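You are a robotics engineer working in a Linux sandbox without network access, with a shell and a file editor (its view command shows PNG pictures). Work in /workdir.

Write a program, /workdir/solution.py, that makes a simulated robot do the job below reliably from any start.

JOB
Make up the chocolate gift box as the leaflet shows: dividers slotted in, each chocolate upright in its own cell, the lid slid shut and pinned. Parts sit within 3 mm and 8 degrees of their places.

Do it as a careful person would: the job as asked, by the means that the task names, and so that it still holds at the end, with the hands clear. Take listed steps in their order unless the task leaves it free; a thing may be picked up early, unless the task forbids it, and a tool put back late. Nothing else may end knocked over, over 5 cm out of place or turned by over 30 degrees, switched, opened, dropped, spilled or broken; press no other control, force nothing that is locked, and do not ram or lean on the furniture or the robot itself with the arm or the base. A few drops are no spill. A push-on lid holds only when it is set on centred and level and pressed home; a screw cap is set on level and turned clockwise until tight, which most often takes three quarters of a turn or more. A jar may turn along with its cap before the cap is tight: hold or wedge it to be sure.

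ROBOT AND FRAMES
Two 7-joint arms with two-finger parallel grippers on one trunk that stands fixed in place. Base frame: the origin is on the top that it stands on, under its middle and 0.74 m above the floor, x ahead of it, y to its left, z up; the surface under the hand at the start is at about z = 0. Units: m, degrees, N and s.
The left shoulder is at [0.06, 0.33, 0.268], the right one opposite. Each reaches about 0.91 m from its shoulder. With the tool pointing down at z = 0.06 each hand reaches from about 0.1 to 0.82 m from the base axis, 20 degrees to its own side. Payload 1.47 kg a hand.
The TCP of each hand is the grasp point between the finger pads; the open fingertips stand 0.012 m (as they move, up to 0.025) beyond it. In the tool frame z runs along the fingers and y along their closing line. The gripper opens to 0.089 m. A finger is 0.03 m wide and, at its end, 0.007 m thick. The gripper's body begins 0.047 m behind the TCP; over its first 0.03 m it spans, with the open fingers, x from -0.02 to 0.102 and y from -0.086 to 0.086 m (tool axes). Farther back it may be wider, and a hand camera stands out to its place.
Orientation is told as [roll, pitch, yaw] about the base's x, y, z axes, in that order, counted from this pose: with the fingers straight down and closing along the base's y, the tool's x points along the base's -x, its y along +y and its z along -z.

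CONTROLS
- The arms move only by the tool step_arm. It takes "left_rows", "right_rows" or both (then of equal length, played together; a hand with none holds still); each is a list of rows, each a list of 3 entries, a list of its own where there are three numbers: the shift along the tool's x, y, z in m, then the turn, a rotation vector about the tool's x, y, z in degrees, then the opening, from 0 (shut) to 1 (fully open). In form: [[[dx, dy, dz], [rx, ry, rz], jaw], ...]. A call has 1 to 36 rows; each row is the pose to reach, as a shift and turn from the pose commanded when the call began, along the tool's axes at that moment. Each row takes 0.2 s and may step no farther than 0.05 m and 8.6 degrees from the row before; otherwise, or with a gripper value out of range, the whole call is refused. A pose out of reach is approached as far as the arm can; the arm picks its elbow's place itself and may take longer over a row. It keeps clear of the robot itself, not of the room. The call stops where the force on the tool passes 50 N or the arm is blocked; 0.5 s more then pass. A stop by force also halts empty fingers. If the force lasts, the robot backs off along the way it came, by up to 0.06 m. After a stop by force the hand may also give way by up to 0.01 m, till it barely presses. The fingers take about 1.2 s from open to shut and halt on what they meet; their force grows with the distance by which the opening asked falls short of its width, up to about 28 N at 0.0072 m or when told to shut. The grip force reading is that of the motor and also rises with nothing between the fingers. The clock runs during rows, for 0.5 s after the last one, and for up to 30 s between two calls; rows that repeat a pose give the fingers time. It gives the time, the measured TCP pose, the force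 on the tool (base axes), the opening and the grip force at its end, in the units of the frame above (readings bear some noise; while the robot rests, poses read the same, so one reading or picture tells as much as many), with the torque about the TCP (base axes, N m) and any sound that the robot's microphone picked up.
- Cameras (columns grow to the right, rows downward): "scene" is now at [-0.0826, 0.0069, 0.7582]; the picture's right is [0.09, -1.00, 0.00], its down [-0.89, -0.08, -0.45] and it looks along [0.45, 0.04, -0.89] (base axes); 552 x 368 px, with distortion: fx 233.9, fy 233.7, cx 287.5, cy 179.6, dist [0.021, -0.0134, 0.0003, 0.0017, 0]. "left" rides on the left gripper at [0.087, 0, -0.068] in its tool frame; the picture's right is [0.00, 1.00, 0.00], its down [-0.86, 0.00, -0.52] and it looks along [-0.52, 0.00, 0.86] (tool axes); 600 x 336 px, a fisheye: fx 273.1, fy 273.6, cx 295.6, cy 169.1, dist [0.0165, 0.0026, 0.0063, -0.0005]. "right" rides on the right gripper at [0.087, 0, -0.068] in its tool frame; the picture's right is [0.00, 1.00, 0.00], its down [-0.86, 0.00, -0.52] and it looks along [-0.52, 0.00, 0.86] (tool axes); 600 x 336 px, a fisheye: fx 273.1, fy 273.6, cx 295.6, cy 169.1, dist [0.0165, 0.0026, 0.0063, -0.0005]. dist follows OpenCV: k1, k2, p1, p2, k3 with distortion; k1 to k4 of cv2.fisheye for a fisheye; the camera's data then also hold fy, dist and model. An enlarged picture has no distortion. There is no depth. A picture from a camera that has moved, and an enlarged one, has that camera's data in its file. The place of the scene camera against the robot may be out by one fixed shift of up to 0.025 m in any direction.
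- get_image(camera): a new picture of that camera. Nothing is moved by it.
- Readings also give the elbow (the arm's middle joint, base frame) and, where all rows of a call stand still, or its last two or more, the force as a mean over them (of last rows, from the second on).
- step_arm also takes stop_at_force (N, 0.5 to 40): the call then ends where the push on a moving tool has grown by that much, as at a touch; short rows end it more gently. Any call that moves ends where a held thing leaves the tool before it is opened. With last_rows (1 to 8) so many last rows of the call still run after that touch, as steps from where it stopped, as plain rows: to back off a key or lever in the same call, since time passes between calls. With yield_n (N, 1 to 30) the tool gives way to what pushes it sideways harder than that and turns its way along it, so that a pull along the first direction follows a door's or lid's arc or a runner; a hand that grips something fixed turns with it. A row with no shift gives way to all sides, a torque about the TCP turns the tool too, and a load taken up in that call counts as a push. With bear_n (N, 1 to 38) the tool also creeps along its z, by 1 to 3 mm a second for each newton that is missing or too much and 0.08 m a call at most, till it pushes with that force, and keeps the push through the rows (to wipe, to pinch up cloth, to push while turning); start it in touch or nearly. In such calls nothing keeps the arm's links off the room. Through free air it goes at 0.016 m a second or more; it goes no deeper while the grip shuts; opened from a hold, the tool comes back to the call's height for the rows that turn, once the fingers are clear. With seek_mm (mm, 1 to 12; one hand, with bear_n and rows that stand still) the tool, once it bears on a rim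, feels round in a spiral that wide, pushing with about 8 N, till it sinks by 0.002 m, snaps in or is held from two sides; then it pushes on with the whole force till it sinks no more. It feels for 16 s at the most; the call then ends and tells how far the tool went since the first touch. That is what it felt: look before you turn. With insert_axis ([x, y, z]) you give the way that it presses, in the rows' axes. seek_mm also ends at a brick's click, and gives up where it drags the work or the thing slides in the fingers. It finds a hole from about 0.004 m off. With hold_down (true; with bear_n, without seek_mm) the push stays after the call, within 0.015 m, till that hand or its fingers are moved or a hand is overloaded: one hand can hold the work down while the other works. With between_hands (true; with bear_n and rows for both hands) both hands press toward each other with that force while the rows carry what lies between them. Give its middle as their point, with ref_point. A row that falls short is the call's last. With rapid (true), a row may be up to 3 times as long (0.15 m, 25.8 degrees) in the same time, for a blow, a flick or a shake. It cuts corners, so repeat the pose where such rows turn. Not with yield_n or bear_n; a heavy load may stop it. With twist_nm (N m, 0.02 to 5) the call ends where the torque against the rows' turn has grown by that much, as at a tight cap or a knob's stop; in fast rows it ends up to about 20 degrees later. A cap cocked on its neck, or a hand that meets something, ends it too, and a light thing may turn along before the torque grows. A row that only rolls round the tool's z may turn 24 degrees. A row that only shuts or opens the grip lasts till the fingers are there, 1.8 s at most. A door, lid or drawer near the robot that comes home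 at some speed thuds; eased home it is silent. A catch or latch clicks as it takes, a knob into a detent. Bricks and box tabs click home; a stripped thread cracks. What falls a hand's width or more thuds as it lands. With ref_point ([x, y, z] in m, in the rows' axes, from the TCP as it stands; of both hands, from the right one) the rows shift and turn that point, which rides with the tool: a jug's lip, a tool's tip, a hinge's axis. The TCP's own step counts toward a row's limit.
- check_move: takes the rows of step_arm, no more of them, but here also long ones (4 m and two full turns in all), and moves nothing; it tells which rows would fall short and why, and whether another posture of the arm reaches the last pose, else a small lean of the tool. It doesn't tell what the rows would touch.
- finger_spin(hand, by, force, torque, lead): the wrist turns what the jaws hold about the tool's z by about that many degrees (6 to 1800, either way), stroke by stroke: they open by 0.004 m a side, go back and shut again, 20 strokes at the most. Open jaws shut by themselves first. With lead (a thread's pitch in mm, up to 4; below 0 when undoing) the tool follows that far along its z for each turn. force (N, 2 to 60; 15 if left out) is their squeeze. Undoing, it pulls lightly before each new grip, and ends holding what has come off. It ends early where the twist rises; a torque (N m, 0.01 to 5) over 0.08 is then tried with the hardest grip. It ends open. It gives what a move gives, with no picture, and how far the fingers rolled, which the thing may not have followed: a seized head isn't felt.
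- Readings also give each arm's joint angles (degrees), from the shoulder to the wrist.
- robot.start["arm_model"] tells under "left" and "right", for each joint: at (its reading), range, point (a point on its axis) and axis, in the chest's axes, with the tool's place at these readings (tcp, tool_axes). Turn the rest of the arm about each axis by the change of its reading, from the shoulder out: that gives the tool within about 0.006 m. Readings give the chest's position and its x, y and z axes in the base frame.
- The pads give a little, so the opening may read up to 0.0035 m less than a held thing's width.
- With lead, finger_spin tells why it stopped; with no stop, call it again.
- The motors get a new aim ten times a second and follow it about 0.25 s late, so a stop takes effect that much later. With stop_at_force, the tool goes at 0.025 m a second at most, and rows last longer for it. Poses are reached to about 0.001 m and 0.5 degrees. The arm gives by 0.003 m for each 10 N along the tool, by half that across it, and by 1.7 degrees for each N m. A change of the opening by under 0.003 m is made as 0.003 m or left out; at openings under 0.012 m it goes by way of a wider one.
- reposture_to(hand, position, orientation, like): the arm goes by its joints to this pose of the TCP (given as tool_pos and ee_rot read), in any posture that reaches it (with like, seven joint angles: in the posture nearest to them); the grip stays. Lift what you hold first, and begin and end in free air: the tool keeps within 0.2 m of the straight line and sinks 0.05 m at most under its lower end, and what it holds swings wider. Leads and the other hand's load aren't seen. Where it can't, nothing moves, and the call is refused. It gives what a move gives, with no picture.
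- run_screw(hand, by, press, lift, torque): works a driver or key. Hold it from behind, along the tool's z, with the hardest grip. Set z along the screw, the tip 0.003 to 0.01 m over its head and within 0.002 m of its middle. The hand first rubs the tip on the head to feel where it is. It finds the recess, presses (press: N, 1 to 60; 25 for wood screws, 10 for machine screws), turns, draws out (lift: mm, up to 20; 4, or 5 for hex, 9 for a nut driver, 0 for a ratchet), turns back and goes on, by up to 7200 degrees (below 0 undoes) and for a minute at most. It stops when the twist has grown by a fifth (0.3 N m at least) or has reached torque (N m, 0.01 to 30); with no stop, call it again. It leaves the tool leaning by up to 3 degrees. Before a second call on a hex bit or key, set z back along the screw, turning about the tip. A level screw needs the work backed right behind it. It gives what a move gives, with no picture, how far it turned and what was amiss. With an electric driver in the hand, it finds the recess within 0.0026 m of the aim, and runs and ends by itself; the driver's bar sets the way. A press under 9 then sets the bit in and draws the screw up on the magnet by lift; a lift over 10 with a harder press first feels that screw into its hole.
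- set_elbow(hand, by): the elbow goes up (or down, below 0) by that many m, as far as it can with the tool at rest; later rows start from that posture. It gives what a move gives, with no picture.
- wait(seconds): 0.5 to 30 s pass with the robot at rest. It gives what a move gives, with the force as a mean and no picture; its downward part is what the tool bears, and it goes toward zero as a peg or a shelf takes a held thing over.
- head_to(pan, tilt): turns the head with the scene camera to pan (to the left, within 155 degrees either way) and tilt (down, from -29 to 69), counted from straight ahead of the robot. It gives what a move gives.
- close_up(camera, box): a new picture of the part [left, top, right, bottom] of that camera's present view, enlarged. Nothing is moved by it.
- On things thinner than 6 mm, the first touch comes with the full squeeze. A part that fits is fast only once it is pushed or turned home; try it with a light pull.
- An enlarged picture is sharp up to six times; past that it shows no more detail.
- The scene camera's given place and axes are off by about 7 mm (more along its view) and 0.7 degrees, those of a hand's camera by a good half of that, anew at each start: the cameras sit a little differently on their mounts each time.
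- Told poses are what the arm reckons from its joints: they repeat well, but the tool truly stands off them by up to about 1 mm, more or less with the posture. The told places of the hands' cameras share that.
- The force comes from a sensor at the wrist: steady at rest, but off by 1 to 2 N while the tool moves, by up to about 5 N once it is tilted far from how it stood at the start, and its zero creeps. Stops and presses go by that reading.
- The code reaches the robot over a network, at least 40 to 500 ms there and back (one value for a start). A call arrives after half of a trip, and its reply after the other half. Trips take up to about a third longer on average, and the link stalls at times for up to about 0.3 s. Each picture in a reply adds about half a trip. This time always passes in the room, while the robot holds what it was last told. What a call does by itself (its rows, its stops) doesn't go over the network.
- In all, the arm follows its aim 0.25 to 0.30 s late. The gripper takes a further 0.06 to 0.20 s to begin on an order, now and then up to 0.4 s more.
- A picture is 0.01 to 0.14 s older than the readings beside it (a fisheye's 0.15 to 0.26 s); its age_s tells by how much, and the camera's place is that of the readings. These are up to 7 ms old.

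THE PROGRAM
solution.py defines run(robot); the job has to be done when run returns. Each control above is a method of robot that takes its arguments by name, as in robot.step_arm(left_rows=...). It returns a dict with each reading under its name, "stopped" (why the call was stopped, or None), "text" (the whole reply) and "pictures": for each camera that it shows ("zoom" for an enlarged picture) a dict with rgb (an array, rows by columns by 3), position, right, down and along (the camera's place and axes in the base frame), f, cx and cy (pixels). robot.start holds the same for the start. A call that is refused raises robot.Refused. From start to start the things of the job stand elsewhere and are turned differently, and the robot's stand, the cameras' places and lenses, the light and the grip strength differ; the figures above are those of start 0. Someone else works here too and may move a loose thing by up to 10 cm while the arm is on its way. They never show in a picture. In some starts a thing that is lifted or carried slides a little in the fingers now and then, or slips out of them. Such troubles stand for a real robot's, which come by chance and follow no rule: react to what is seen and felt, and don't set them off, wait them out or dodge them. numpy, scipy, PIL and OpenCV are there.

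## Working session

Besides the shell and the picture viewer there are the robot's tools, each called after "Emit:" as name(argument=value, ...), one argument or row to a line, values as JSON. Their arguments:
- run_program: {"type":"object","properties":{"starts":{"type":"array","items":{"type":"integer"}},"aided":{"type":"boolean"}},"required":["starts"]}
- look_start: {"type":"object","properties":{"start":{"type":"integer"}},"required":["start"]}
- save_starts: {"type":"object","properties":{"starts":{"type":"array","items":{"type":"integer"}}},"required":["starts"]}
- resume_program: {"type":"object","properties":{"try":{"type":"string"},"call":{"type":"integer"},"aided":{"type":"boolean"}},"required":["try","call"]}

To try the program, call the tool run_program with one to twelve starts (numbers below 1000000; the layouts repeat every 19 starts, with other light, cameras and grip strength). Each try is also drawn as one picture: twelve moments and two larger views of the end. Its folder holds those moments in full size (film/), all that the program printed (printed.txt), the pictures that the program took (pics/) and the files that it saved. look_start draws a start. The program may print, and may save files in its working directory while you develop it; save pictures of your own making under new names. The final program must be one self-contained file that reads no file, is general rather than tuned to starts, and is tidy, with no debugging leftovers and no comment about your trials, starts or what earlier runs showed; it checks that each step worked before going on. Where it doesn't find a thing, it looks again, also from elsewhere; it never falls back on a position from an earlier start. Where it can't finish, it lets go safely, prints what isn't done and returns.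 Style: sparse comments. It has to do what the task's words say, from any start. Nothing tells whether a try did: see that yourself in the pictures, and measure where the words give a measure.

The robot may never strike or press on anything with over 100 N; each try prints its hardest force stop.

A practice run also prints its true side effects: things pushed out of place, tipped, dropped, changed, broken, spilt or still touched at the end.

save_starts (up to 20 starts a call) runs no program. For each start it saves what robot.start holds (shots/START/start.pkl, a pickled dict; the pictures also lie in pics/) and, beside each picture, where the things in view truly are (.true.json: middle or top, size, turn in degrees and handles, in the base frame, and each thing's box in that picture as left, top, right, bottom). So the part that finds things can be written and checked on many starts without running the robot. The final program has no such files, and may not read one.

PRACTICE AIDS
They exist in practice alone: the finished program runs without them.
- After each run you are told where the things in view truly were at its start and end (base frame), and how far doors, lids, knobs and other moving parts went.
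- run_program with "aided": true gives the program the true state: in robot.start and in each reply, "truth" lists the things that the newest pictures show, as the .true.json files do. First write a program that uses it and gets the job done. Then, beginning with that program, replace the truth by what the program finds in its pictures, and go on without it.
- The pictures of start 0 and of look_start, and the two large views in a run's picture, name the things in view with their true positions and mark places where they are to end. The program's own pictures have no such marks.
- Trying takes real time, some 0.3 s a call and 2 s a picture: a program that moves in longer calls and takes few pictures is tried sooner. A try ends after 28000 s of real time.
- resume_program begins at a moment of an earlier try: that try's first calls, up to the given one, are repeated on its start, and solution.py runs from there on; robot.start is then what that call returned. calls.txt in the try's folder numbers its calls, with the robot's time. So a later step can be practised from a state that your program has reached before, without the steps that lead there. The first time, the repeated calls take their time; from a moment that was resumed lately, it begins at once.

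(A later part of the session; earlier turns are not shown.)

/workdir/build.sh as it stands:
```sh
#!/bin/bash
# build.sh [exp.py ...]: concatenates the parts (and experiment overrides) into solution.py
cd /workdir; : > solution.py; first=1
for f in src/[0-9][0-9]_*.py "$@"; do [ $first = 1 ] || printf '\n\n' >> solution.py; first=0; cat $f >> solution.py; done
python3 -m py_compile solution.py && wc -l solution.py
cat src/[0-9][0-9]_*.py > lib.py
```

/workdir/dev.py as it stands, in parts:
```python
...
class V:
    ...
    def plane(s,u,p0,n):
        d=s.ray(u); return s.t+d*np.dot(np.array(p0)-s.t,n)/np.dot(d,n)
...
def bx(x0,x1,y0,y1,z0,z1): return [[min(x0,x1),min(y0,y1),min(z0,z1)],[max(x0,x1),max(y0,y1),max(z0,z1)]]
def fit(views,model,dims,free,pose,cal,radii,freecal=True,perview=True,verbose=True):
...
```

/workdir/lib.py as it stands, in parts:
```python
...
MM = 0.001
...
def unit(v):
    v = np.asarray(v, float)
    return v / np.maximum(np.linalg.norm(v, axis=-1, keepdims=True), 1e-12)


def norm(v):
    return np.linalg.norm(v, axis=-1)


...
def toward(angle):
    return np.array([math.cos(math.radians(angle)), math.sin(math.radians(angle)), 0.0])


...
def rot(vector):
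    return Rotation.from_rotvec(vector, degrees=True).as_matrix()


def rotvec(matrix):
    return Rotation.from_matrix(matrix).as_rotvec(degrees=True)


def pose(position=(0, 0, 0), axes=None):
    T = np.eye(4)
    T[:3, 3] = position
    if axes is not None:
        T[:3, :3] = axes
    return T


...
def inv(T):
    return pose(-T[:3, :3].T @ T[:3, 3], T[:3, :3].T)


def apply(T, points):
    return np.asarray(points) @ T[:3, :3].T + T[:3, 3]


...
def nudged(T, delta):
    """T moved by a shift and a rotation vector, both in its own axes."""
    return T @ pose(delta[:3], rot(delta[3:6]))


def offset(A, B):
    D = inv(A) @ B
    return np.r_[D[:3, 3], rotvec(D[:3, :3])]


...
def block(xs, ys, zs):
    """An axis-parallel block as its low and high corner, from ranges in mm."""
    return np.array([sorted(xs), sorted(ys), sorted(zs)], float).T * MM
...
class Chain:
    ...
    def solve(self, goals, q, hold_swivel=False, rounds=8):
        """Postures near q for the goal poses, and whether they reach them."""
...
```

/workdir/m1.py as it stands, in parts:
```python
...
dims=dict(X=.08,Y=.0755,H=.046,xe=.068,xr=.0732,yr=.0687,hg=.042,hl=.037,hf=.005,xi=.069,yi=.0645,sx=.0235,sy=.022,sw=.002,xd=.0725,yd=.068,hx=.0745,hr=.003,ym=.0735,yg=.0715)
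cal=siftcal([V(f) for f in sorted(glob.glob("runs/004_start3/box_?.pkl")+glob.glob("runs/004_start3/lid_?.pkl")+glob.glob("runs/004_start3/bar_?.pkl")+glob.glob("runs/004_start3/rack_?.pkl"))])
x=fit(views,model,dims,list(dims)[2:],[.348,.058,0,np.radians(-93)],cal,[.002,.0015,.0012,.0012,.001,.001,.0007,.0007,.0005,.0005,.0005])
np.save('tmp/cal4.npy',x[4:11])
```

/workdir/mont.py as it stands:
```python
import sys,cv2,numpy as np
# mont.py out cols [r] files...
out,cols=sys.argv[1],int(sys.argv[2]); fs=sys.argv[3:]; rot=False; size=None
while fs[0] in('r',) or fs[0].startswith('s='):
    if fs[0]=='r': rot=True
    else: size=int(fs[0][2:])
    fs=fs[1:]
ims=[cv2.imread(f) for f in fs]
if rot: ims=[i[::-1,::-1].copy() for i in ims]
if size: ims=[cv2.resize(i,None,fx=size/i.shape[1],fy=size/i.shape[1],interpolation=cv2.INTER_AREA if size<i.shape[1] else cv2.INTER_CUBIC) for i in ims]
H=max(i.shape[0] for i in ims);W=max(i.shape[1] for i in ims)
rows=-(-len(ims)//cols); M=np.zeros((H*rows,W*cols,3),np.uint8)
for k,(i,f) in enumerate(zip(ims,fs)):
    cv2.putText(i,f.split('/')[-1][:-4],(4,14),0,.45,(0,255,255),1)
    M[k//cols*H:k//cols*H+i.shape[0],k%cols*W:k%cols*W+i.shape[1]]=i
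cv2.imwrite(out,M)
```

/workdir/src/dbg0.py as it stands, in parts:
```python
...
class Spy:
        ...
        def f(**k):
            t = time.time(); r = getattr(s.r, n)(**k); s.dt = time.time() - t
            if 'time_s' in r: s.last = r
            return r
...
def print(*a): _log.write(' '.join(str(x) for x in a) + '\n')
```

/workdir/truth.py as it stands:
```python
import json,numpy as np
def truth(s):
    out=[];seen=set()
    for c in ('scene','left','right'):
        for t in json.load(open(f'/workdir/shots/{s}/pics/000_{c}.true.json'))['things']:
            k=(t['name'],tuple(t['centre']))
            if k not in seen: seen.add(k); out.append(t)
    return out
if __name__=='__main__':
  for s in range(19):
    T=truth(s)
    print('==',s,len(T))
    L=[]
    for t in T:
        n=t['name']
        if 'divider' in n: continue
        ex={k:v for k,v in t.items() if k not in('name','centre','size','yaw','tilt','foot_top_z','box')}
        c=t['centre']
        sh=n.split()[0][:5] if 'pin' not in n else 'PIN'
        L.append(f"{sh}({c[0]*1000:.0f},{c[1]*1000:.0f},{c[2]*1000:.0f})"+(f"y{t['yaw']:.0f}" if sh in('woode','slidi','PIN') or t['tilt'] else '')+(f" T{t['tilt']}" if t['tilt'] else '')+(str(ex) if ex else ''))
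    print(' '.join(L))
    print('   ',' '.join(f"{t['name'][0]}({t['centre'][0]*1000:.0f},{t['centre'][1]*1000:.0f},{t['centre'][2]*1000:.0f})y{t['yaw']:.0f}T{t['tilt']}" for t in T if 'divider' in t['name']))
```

View /workdir/tmp/a.png

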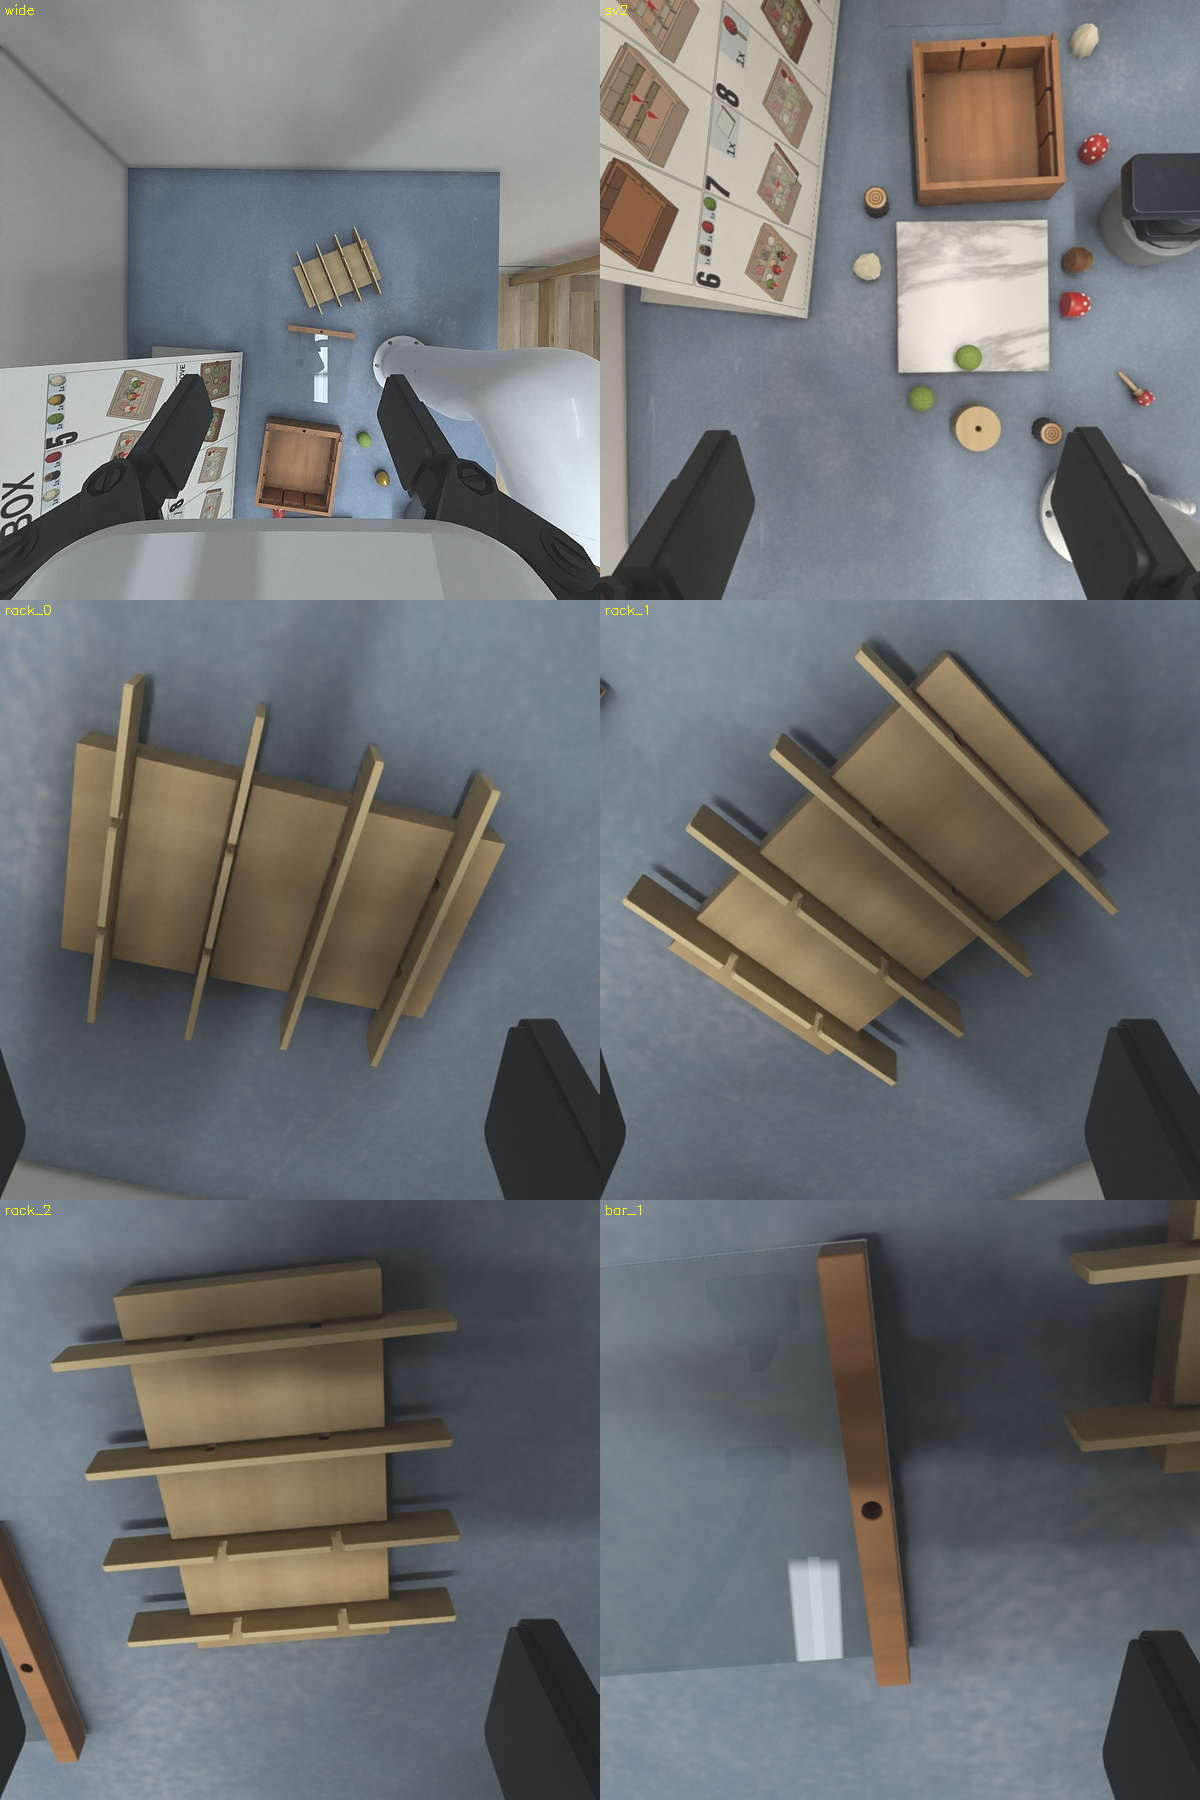

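```bash
cd /workdir && cat > src/15_shapes.py <<'E'
# ---------------------------------------------------------------- shapes

def blocked(points, eye, blocks):
    """Which of the points are hidden from the eye by one of the blocks."""
    sight = (eye - points)[:, None]
    sight = np.where(abs(sight) < 1e-9, 1e-9, sight)
    a = (blocks[:, 0] + 0.15 * MM - points[:, None]) / sight
    b = (blocks[:, 1] - 0.15 * MM - points[:, None]) / sight
    enter, leave = np.minimum(a, b).max(2), np.maximum(a, b).min(2)
    return ((leave > np.maximum(enter, 0)) & (enter < 1)).any(1)


class Solid:
    """A shape made of blocks, with points and directions along its edges."""

    def __init__(self, blocks, spacing=2.5 * MM):
        self.blocks = np.array(blocks)
        self.hulls = [np.array(list(itertools.product(*part.T))) for part in self.blocks]
        points, directions = [], []
        for part, hull in zip(self.blocks, self.hulls):
            for along, u, v in ((X, Y, Z), (Y, Z, X), (Z, X, Y)):
                length = (part[1] - part[0]) @ along
                count = max(3, round(length / spacing))
                run = np.outer((np.arange(count) + 0.5) / count * length, along)
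                edge = (hull[hull @ along == part[0] @ along][:, None] + run).reshape(-1, 3)
                around = edge[:, None, None] + 0.05 * MM * np.array([u + v, u - v, v - u, -u - v])[:, None]
                filled = ((around > self.blocks[:, 0]) & (around < self.blocks[:, 1])).all(3).any(2)
                points.append(edge[filled.sum(1) % 2 == 1])
                directions.append(np.tile(along, (len(points[-1]), 1)))
        self.points, self.directions = np.concatenate(points), np.concatenate(directions)


class Lathe:
    """A shape that is round about its z axis, from pairs of height and radius in mm."""

    blocks = np.zeros((0, 2, 3))

    def __init__(self, *profile):
        self.z, self.r = np.array(profile).T * MM
        ring = np.array([toward(angle) for angle in range(0, 360, 20)])
        self.points = np.concatenate([r * ring + z * Z for z, r in zip(self.z, self.r)])
        self.hulls = [self.points]
        self.radius, self.height = self.r.max(), self.z.max()

    def extent(self, cosine):
        """How far the shape reaches in directions at this cosine to its axis."""
        cosine = np.clip(cosine, -1, 1)[..., None]
        return (self.z * cosine + self.r * np.sqrt(1 - cosine ** 2)).max(-1)


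def box_shape():
    blocks = [block((-80, 80), (-75.5, 75.5), (0, 5.1)),
              block((-80, -73.2), (-75.5, 75.5), (41.6, 45.8)), block((-80, -76.5), (-75.5, 75.5), (36.9, 41.6))]
    for s in (-1, 1):
        blocks += [block((-80, 80), (s * 68.05, s * 75.5), (5.1, 36.9)),
                   block((s * 72.5, s * 80), (-68.05, 68.05), (5.1, 36.9)),
                   block((-76.5, 68), (s * 71.2, s * 75.5), (36.9, 41.6)),
                   block((68, 80), (s * 72.3, s * 75.5), (36.9, 41.6)),
                   block((-73.2, 68), (s * 68.65, s * 75.5), (41.6, 45.8))]
        blocks += [block(xs, (s * 64.55, s * 68.05), (5.1, 36.9)) for xs in ((-72.5, -25.5), (-21.5, 21.5), (25.5, 72.5))]
        blocks += [block((s * 69.05, s * 72.5), ys, (5.1, 36.9)) for ys in ((-64.55, -24), (-20, 20), (24, 64.55))]
    return Solid(blocks)


def divider_shape(half, notch, teeth):
    spans = ((-half, -notch - 2), (2 - notch, notch - 2), (notch + 2, half))
    return Solid([block((-half, half), (-1.5, 1.5), (0, -teeth))] + [block(xs, (-1.5, 1.5), (0, teeth)) for xs in spans])


def fingertip(gap):
    """How far the fingertips stand beyond the TCP at this opening."""
    return math.sqrt(0.055 ** 2 - (gap / 2 - 0.0089) ** 2) - 0.03


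def hand_blocks(gap):
    tip, g = fingertip(gap) / MM, gap / MM
    blocks = [block((-24, 24), (-46, 46), (-44, -77)), block((-34, 34), (-46, 46), (-77, -150)),
              block((-50, -30), (-18, 18), (-75, -110)), block((72, 103), (-14, 14), (-57, -92))]
    for s in (-1, 1):
        blocks += [block((-15, 15), (s * g / 2, s * (g / 2 + 7)), (tip, tip - 42)),
                   block((-9, 9), (s * (g / 2 + 7), s * (g / 2 + 14)), (tip - 7.5, tip - 42)),
                   block((-14, 14), (s * g / 2, s * (g / 2 + 30)), (tip - 42, tip - 56)),
                   block((-9, 9), (s * 20, s * (49 + 0.38 * g)), (tip - 56, -77))]
    return np.array(blocks)
E
cat > src/30_vision.py <<'E'
# ---------------------------------------------------------------- pictures

class View:
    """An enlarged picture from a hand's camera."""

    def __init__(self, hand, picture):
        self.hand, self.tool, self.opening = hand, hand.T, hand.opening
        axes = np.array([picture[name] for name in ("right", "down", "along")]).T
        self.told = pose(picture["position"], rot(rotvec(axes)))
        self.f, self.centre = picture["f"], np.array([picture["cx"], picture["cy"]])
        self.image = cv2.GaussianBlur(np.log(np.asarray(picture["rgb"], np.float32) + 4), (0, 0), 0.8)
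        self.size = np.array(self.image.shape[1::-1])

    @property
    def T(self):
        return self.told @ self.hand.mount

    @property
    def eye(self):
        return self.T[:3, 3]

    def project(self, points):
        local = apply(inv(self.T), points)
        return local[..., :2] / np.maximum(local[..., 2:], MM) * self.f + self.centre

    def rays(self, pixels):
        flat = (pixels - self.centre) / self.f
        return unit(np.concatenate([flat, np.ones_like(flat[..., :1])], -1) @ self.T[:3, :3].T)

    def sample(self, pixels):
        return cv2.remap(self.image, pixels.astype(np.float32), None, cv2.INTER_LINEAR, borderMode=cv2.BORDER_REPLICATE)

    def sees(self, points, screens=()):
        """Which points are in the picture and not behind the hand or one of the screens (pose and blocks)."""
        pixels = self.project(points)
        seen = ((pixels > 4) & (pixels < self.size - 5)).all(1)
        hand = hand_blocks(self.opening) + [[-0.7 * MM], [0.7 * MM]]
        for T, blocks in [(self.tool, hand[hand[:, 0, 0] < 0.05]), *screens]:
            seen[seen] = ~blocked(apply(inv(T), points[seen]), apply(inv(T), self.eye), blocks)
        return seen

    def nearest_edges(self, points, directions, reach):
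        """For points on a model's edges: the normals of the planes of sight through the picture's edges nearby."""
        pixels = self.project(points)
        along = unit(self.project(points + 0.1 * MM * directions) - pixels)
        across = along[:, ::-1] * [-1, 1]
        radius = np.maximum(2, reach * self.f / norm(points - self.eye))[:, None]
        steps = np.arange(-math.ceil(radius.max()) - 2, radius.max() + 2.5, 0.5)
        line = pixels[:, None] + steps[:, None] * across[:, None]
        profile = np.mean([self.sample(line + k * along[:, None]) for k in (-2, 0, 2)], 0)
        slope, steps = norm(profile[:, 2:] - profile[:, :-2]), steps[2:-2]
        before, here, after = slope[:, :-2], slope[:, 1:-1], slope[:, 2:]
        peak = (here >= before) & (here >= after) & (here > 0.03) & (abs(steps) <= radius)
        score = peak * np.minimum(here, 0.12) * np.exp(-(steps / radius) ** 2)
        at = np.arange(len(points)), score.argmax(1)
        fine = (before[at] - after[at]) / np.minimum(before[at] - 2 * here[at] + after[at], -1e-6)
        found = pixels + (steps[at[1]] + np.clip(fine / 4, -0.5, 0.5))[:, None] * across
        return unit(np.cross(self.rays(found), self.rays(found + along))), score[at] > 0


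def fit_edges(views, shape, T, spread, reach=3 * MM, screens=(), calibrate=False):
    """The pose near T that lays the shape's edges on those of the pictures, and the share of them that is found.

    spread is the doubt in T along and about its axes. With calibrate, the camera's mount is fitted too.
    """
    hand = views[0].hand
    doubt = np.r_[spread, [5 * MM] * 3, [0.5] * 3] if calibrate else np.array(spread, float)
    x = np.r_[np.zeros(6), offset(np.eye(4), hand.mount)][:len(doubt)] / doubt

    def placed(x):
        if calibrate:
            hand.mount = nudged(np.eye(4), (x * doubt)[6:])
        return nudged(T, x * doubt)

    def misses(x):
        P = placed(x)
        return np.concatenate([((apply(P, points) - view.eye) * normals).sum(1) for view, points, normals in matches])

    for reach in np.geomspace(reach, 0.5 * MM, 7):
        P, matches, expected = placed(x), [], 0
        for view in views:
            seen = view.sees(apply(P, shape.points), [(P, shape.blocks), *screens])
            if seen.any():
                points = shape.points[seen]
                normals, found = view.nearest_edges(apply(P, points), shape.directions[seen] @ P[:3, :3].T, reach)
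                matches.append((view, points[found], normals[found]))
                expected += len(points)
        if not matches:
            return T, 0.0
        miss = misses(x)
        J = np.array([misses(x + 1e-3 * step) - miss for step in np.eye(len(x))]).T / 1e-3
        for _ in range(4):
            weight = 1 / (1 + (3 * miss / reach) ** 2) / (0.5 * MM) ** 2
            x = x - np.linalg.solve(J.T @ (J * weight[:, None]) + np.eye(len(x)), J.T @ (weight * miss) + x)
            miss = misses(x)
    return placed(x), np.sum(abs(miss) < 0.4 * MM) / expected
E
./build.sh; cat > off.py <<'E'
from lib import *
import pickle,glob,time,sys
from truth import truth
np.set_printoptions(precision=2,suppress=True,linewidth=180)
class FH:
    def __init__(s): s.mount=np.eye(4); s.white=None
def load(f,h):
    p,tool,tr=pickle.load(open(f,'rb'))[:3]; h.T=pose(*tool); h.opening=p.get('opening',.0888); v=View(h,p); v.rgb=p['rgb']; v.name=f.split('/')[-1][:-4]; v.truth=tr; return v
def draw(v,items,out=None):
    im=v.rgb[:,:,::-1].copy()
    for T,sh in items:
        P=apply(T,sh.points); P=P[v.sees(P,[(a,b.blocks) for a,b in items])]
        for p in v.project(P): cv2.circle(im,tuple(np.round(p*16).astype(int)),10,(0,255,0),-1,cv2.LINE_AA,4)
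    cv2.imwrite(out or f'/workdir/tmp/fit_{v.name}.png',im)
def mm(T): return offset(np.eye(4),T)*[1e3,1e3,1e3,1,1,1]
E
cat > m6.py <<'E'
from dev import *
v=V('runs/008_start10/sv1.pkl'); a=v.plane((92,229),[0,0,0],[0,0,1]); b=v.plane((88,430),[0,0,0],[0,0,1]); n=(b-a)/np.linalg.norm(b-a)
p=v.plane((0,203),a,n); print(a,b,p-a)
w=V('runs/008_start10/sv2.pkl'); c=w.plane((87,359),[0,0,0],[0,0,1]); print(c,np.linalg.norm(c-a))
w=V('runs/008_start10/sv3.pkl'); c=w.plane((85,122),[0,0,0],[0,0,1]); print(c,w.plane((0,81),c,n)-c)
v=V('runs/008_start11/wide.pkl'); a=v.plane((242,353),[0,0,0],[0,0,1]); b=v.plane((153,347),[0,0,0],[0,0,1]); print(a,b,v.plane((128,200),[0,0,0],[0,0,1]),v.f,v.c)
cal=np.load('tmp/cal4.npy')
def edges(B):
    E=[]
    for lo,hi in B:
        for ax in range(3):
            for i in (0,1):
                for j in (0,1):
                    p=[0,0,0]; p[(ax+1)%3]=(lo,hi)[i][(ax+1)%3]; p[(ax+2)%3]=(lo,hi)[j][(ax+2)%3]; q=list(p); p[ax]=lo[ax]; q[ax]=hi[ax]; E.append((p,q))
    return E
def rack(d):
    g=type('g',(),d); B=[bx(-g.X,g.X,-g.Y,g.Y,0,g.H)]
    for k in (0,1):
        y=d[f'y{k}']; B+=[bx(a,b,y-g.t,y+g.t,g.z0,g.z1) for a,b in((-g.L,-g.n-g.w),(-g.n+g.w,g.n-g.w),(g.n+g.w,g.L))]
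        y=d[f'y{k+2}']; B+=[bx(-g.S,g.S,y-g.t,y+g.t,g.z0,g.z1)]
    return edges(B),B
dims=dict(X=.045,Y=.078,H=.017,t=.0015,z0=.009,z1=.029,L=.072,S=.0675,n=.0235,w=.002,y0=-.063,y1=-.021,y2=.021,y3=.063)
fit([V(f) for f in sorted(glob.glob('runs/006_start3/rack_?.pkl'))],rack,dims,list(dims),[.3965,-.3215,0,np.radians(-84)],cal,[.003,.002,.002,.0015,.0013,.0013,.0013],freecal=False,perview=False,verbose=False)
def bar(d):
    g=type('g',(),d); B=[bx(.068,g.x1,-g.Y,g.Y,g.z0,g.H)]; a=np.linspace(0,2*np.pi,17); c=[(g.hx+g.hr*np.cos(t),g.hr*np.sin(t),g.H) for t in a]
    return edges(B)+list(zip(c[:-1],c[1:]))+[((g.x0,s*g.Yp,g.z0),(.066,s*g.Yp,g.z0)) for s in(1,-1)]+[((g.x0,-.06,g.z0),(g.x0,.06,g.z0))],B
dims=dict(x1=.080,Y=.068,z0=.003,H=.018,hx=.0743,hr=.003,x0=-.076,Yp=.071)
fit([V(f) for f in sorted(glob.glob('runs/004_start3/bar_?.pkl')+glob.glob('runs/004_start3/lid_?.pkl'))],bar,dims,list(dims),[.293,-.129,0,np.radians(-84)],cal,[.003,.003,.002,.002,.0015,.0013,.0013,.0013],freecal=False,perview=False,verbose=False)
E
python3 m6.py; python3 mont.py tmp/a.png 3 tmp/fit_rack_1.png tmp/fit_bar_1.png tmp/fit_lid_0.png
```

```text
416 solution.py
[ 0.518 -0.267  0.   ] [ 0.523 -0.037  0.   ] [ 0.049 -0.001  0.075]
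[0.526 0.152 0.   ] 0.4194439369017271
[0.526 0.147 0.   ] [ 0.048 -0.001  0.067]
[ 0.406 -0.356  0.   ] [ 0.598 -0.368  0.   ] [ 0.652 -0.683  0.   ] 212.4 [301.1 333.3]
{'X': 44.96, 'Y': 78.0, 'H': 16.96, 't': 1.49, 'z0': 9.02, 'z1': 29.01, 'L': 71.99, 'S': 67.48, 'n': 23.5, 'w': 2.01, 'y0': -63.02, 'y1': -21.01, 'y2': 21.01, 'y3': 63.03}
{'x1': 79.95, 'Y': 68.0, 'z0': 3.0, 'H': 18.0, 'hx': 74.29, 'hr': 3.0, 'x0': -76.01, 'Yp': 71.0}
```

View /workdir/tmp/a.png

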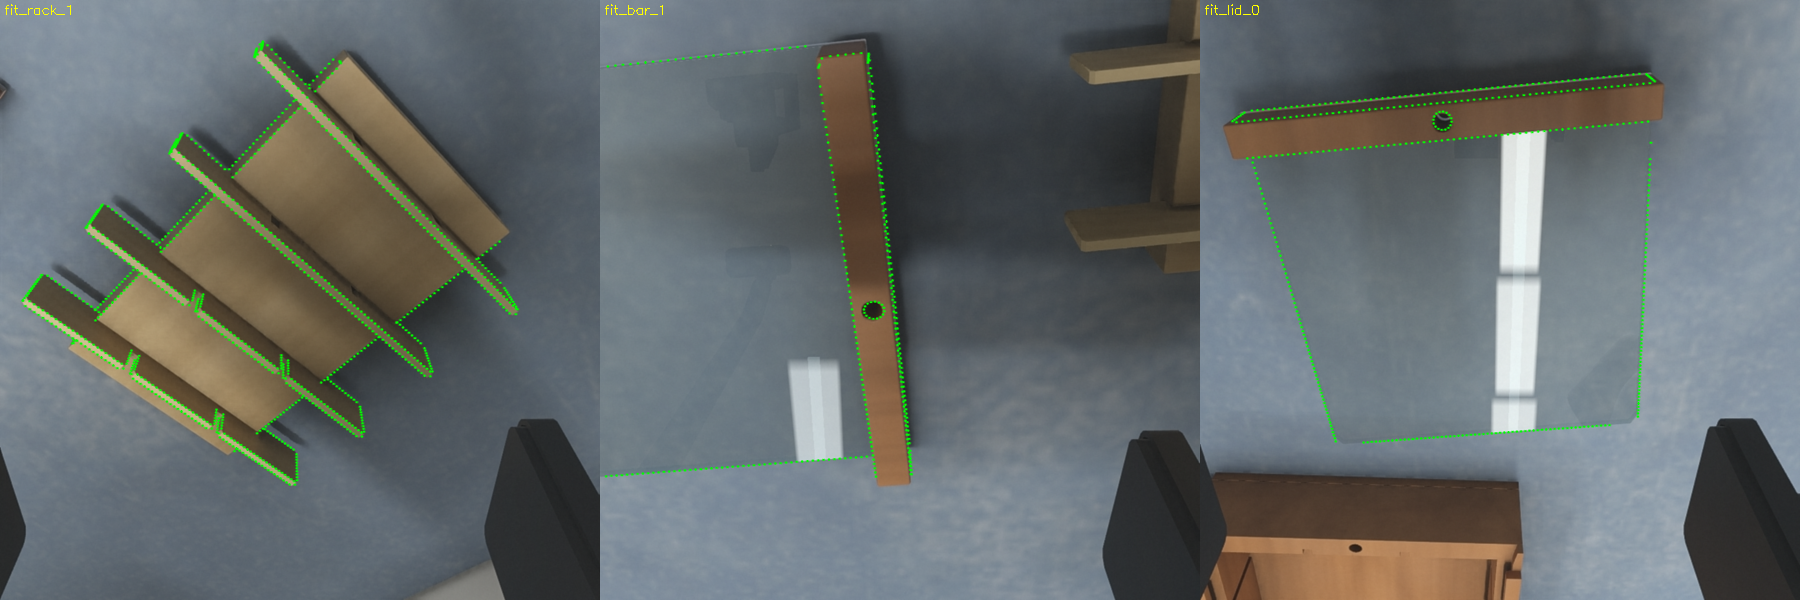

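```bash
cd /workdir && sed -i 's/Y=.078,H=.017/Y=.083,H=.017/; s/x1=.080,Y=.068/x1=.080,Y=.071/; s/.0013,.0013,.0013\]/.0012,.0012,.001,.001,.0007,.0007,.0005,.0005]/g' m6.py && python3 m6.py | tail -2
```

```text
{'X': 44.97, 'Y': 82.3, 'H': 15.64, 't': 1.51, 'z0': 9.02, 'z1': 28.55, 'L': 71.84, 'S': 67.31, 'n': 23.51, 'w': 2.08, 'y0': -64.43, 'y1': -22.41, 'y2': 19.62, 'y3': 61.66}
{'x1': 79.11, 'Y': 70.66, 'z0': 2.86, 'H': 18.07, 'hx': 73.57, 'hr': 2.98, 'x0': -76.2, 'Yp': 71.03}
```

```bash
cd /workdir
cat > m7.py <<'E'
from off import *
ims=[]
for s,k in ((7,0),(6,2),(11,2),(5,1),(13,2),(2,3)):
    h=FH(); v=load(f'runs/008_start{s}/sv{k}.pkl',h); L=v.image
    F=np.stack([L[...,0]-L[...,1],L[...,2]-L[...,1],L[...,1]],-1)
    b=F[...,1]-F[...,0]; m=(b>np.percentile(b,60))&(b<np.percentile(b,90))&(F[...,2]>4); F=F-np.median(F[m],0)
    u=F[...,0]-.09; w=-(F[...,1]+.12); sat=np.hypot(u,w); hue=np.degrees(np.arctan2(w,u))
    ims.append(cv2.cvtColor(np.dstack([(hue*1.0)%180,np.clip(sat*1500,0,255),np.clip(200+F[...,2]*150,0,255)]).astype(np.uint8),cv2.COLOR_HSV2BGR))
    ims[-1][(hue<-60)|(hue>170)]//=2
cv2.imwrite('tmp/a.png',np.vstack([np.hstack(ims[:3]),np.hstack(ims[3:])]))
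E
python3 m7.py
```

```text
(no output)
```

View /workdir/tmp/a.png

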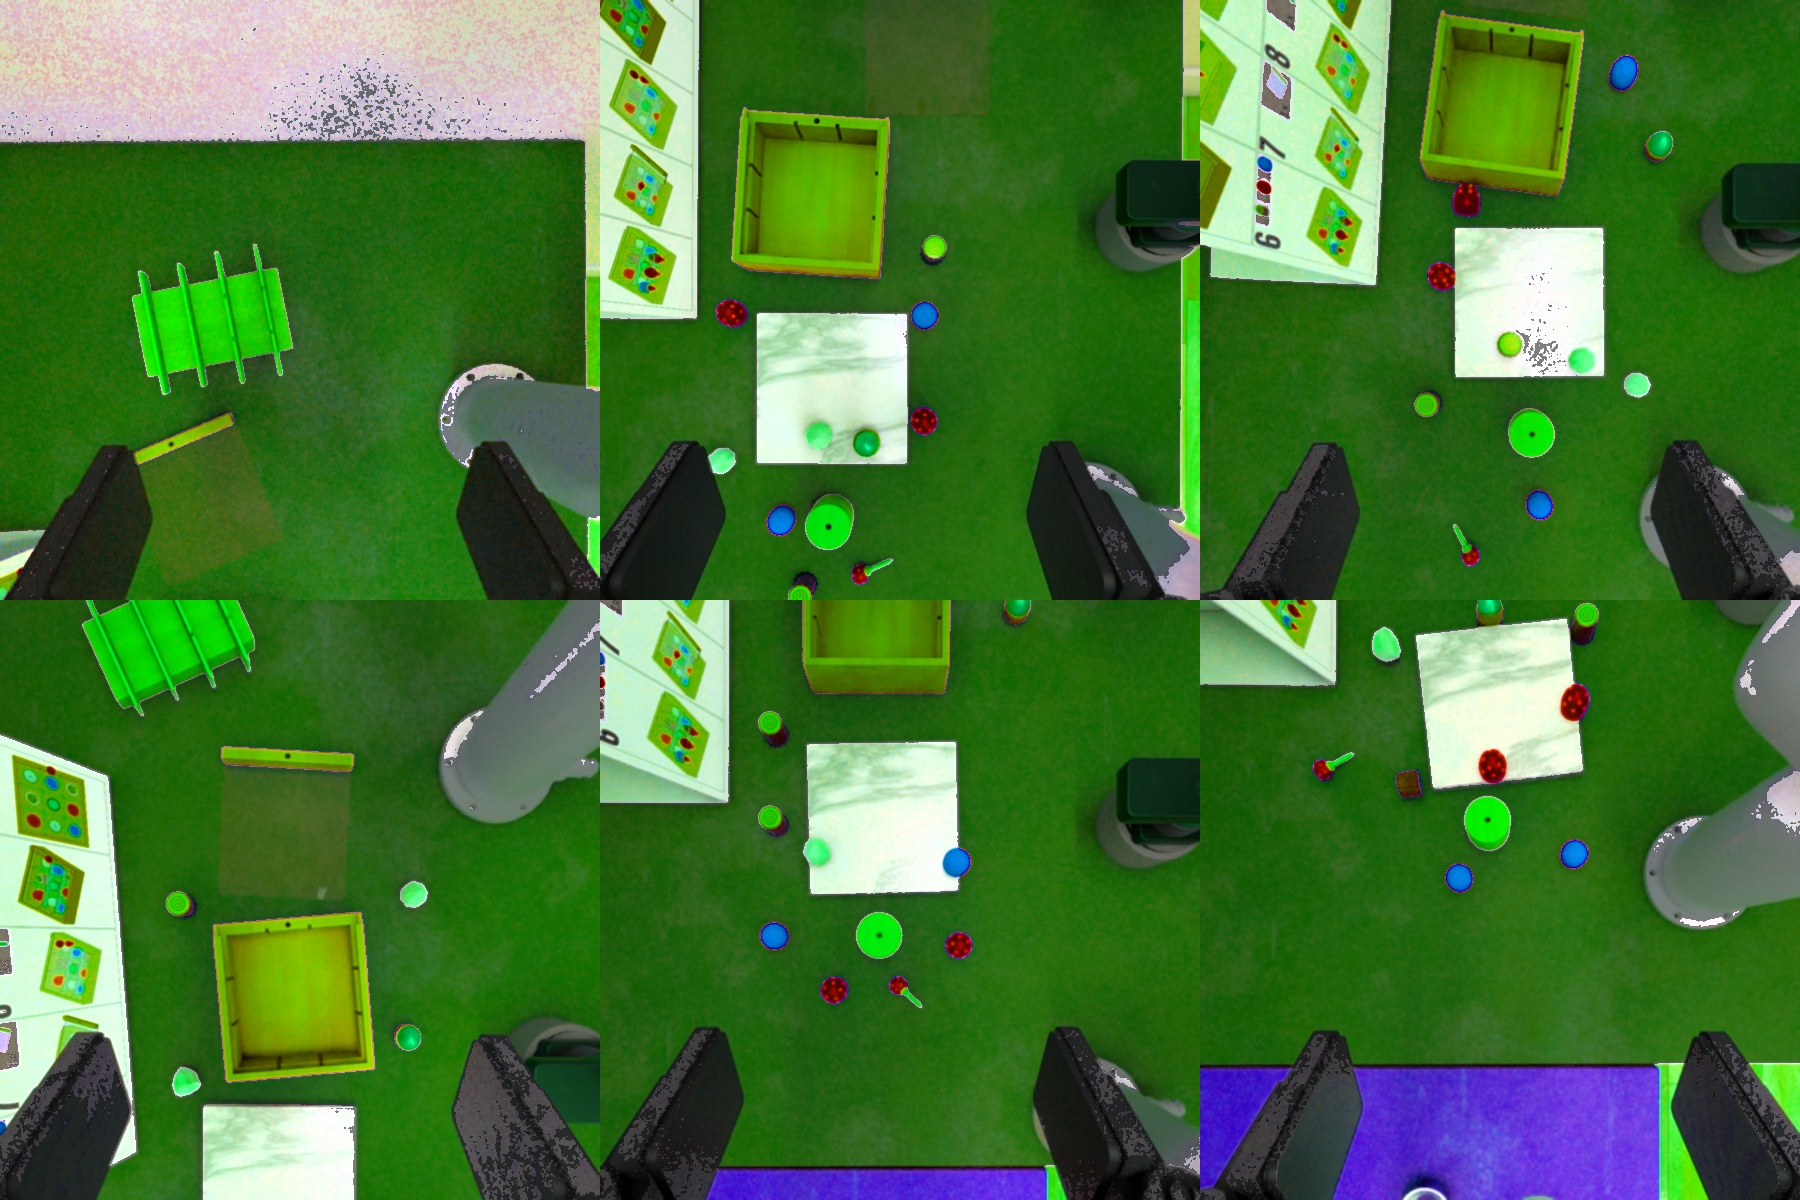

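```bash
cd /workdir && ls runs/007_start4/ runs/007_start4/film | tr '\n' ' '; python3 mont.py tmp/a.png 3 s=560 runs/007_start4/film/*0[15]*.png runs/007_start4/box_*.png shots/{4,11,13}/pics/000_scene.png; python3 -c "
import pickle
for s in (0,4,11,13,19,22,41): 
    d=pickle.load(open(f'shots/{s}/start.pkl','rb')); print(s,d['pictures']['scene']['position'],d['head pan, tilt'],d['chest position'],d['left_tool_pos'],d['right_tool_pos'])
print({k:v for k,v in d['pictures']['left'].items() if k!='rgb'})"
```

```text
runs/007_start4/: box_left0.pkl box_left0.png box_left1.pkl box_left1.png box_left2.pkl box_left2.png box_right0.pkl box_right0.png box_right1.pkl box_right1.png box_right2.pkl box_right2.png calls.txt film film.png pics printed.txt solution.py sv0.pkl sv0.png sv1.pkl sv1.png sv2.pkl sv2.png sv3.pkl sv3.png  runs/007_start4/film: 00_0s.png 01_6s.png 02_6s.png 03_13s.png 04_19s.png 05_27s.png 06_27s.png 07_34s.png 08_42s.png 09_48s.png 10_48s.png 11_48s.png 0 [-0.0826  0.0069  0.7582] [5.1, 63.3] [-0.0001, 0.0001, 0.2681] [0.4436, 0.4821, 0.3289] [0.3892, -0.0428, 0.3258]Traceback (most recent call last):
  File "<string>", line 4, in <module>
    d=pickle.load(open(f'shots/{s}/start.pkl','rb')); print(s,d['pictures']['scene']['position'],d['head pan, tilt'],d['chest position'],d['left_tool_pos'],d['right_tool_pos'])
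                                                                                                 ~^^^^^^^^^^^^^^^^^^
KeyError: 'head pan, tilt'
```

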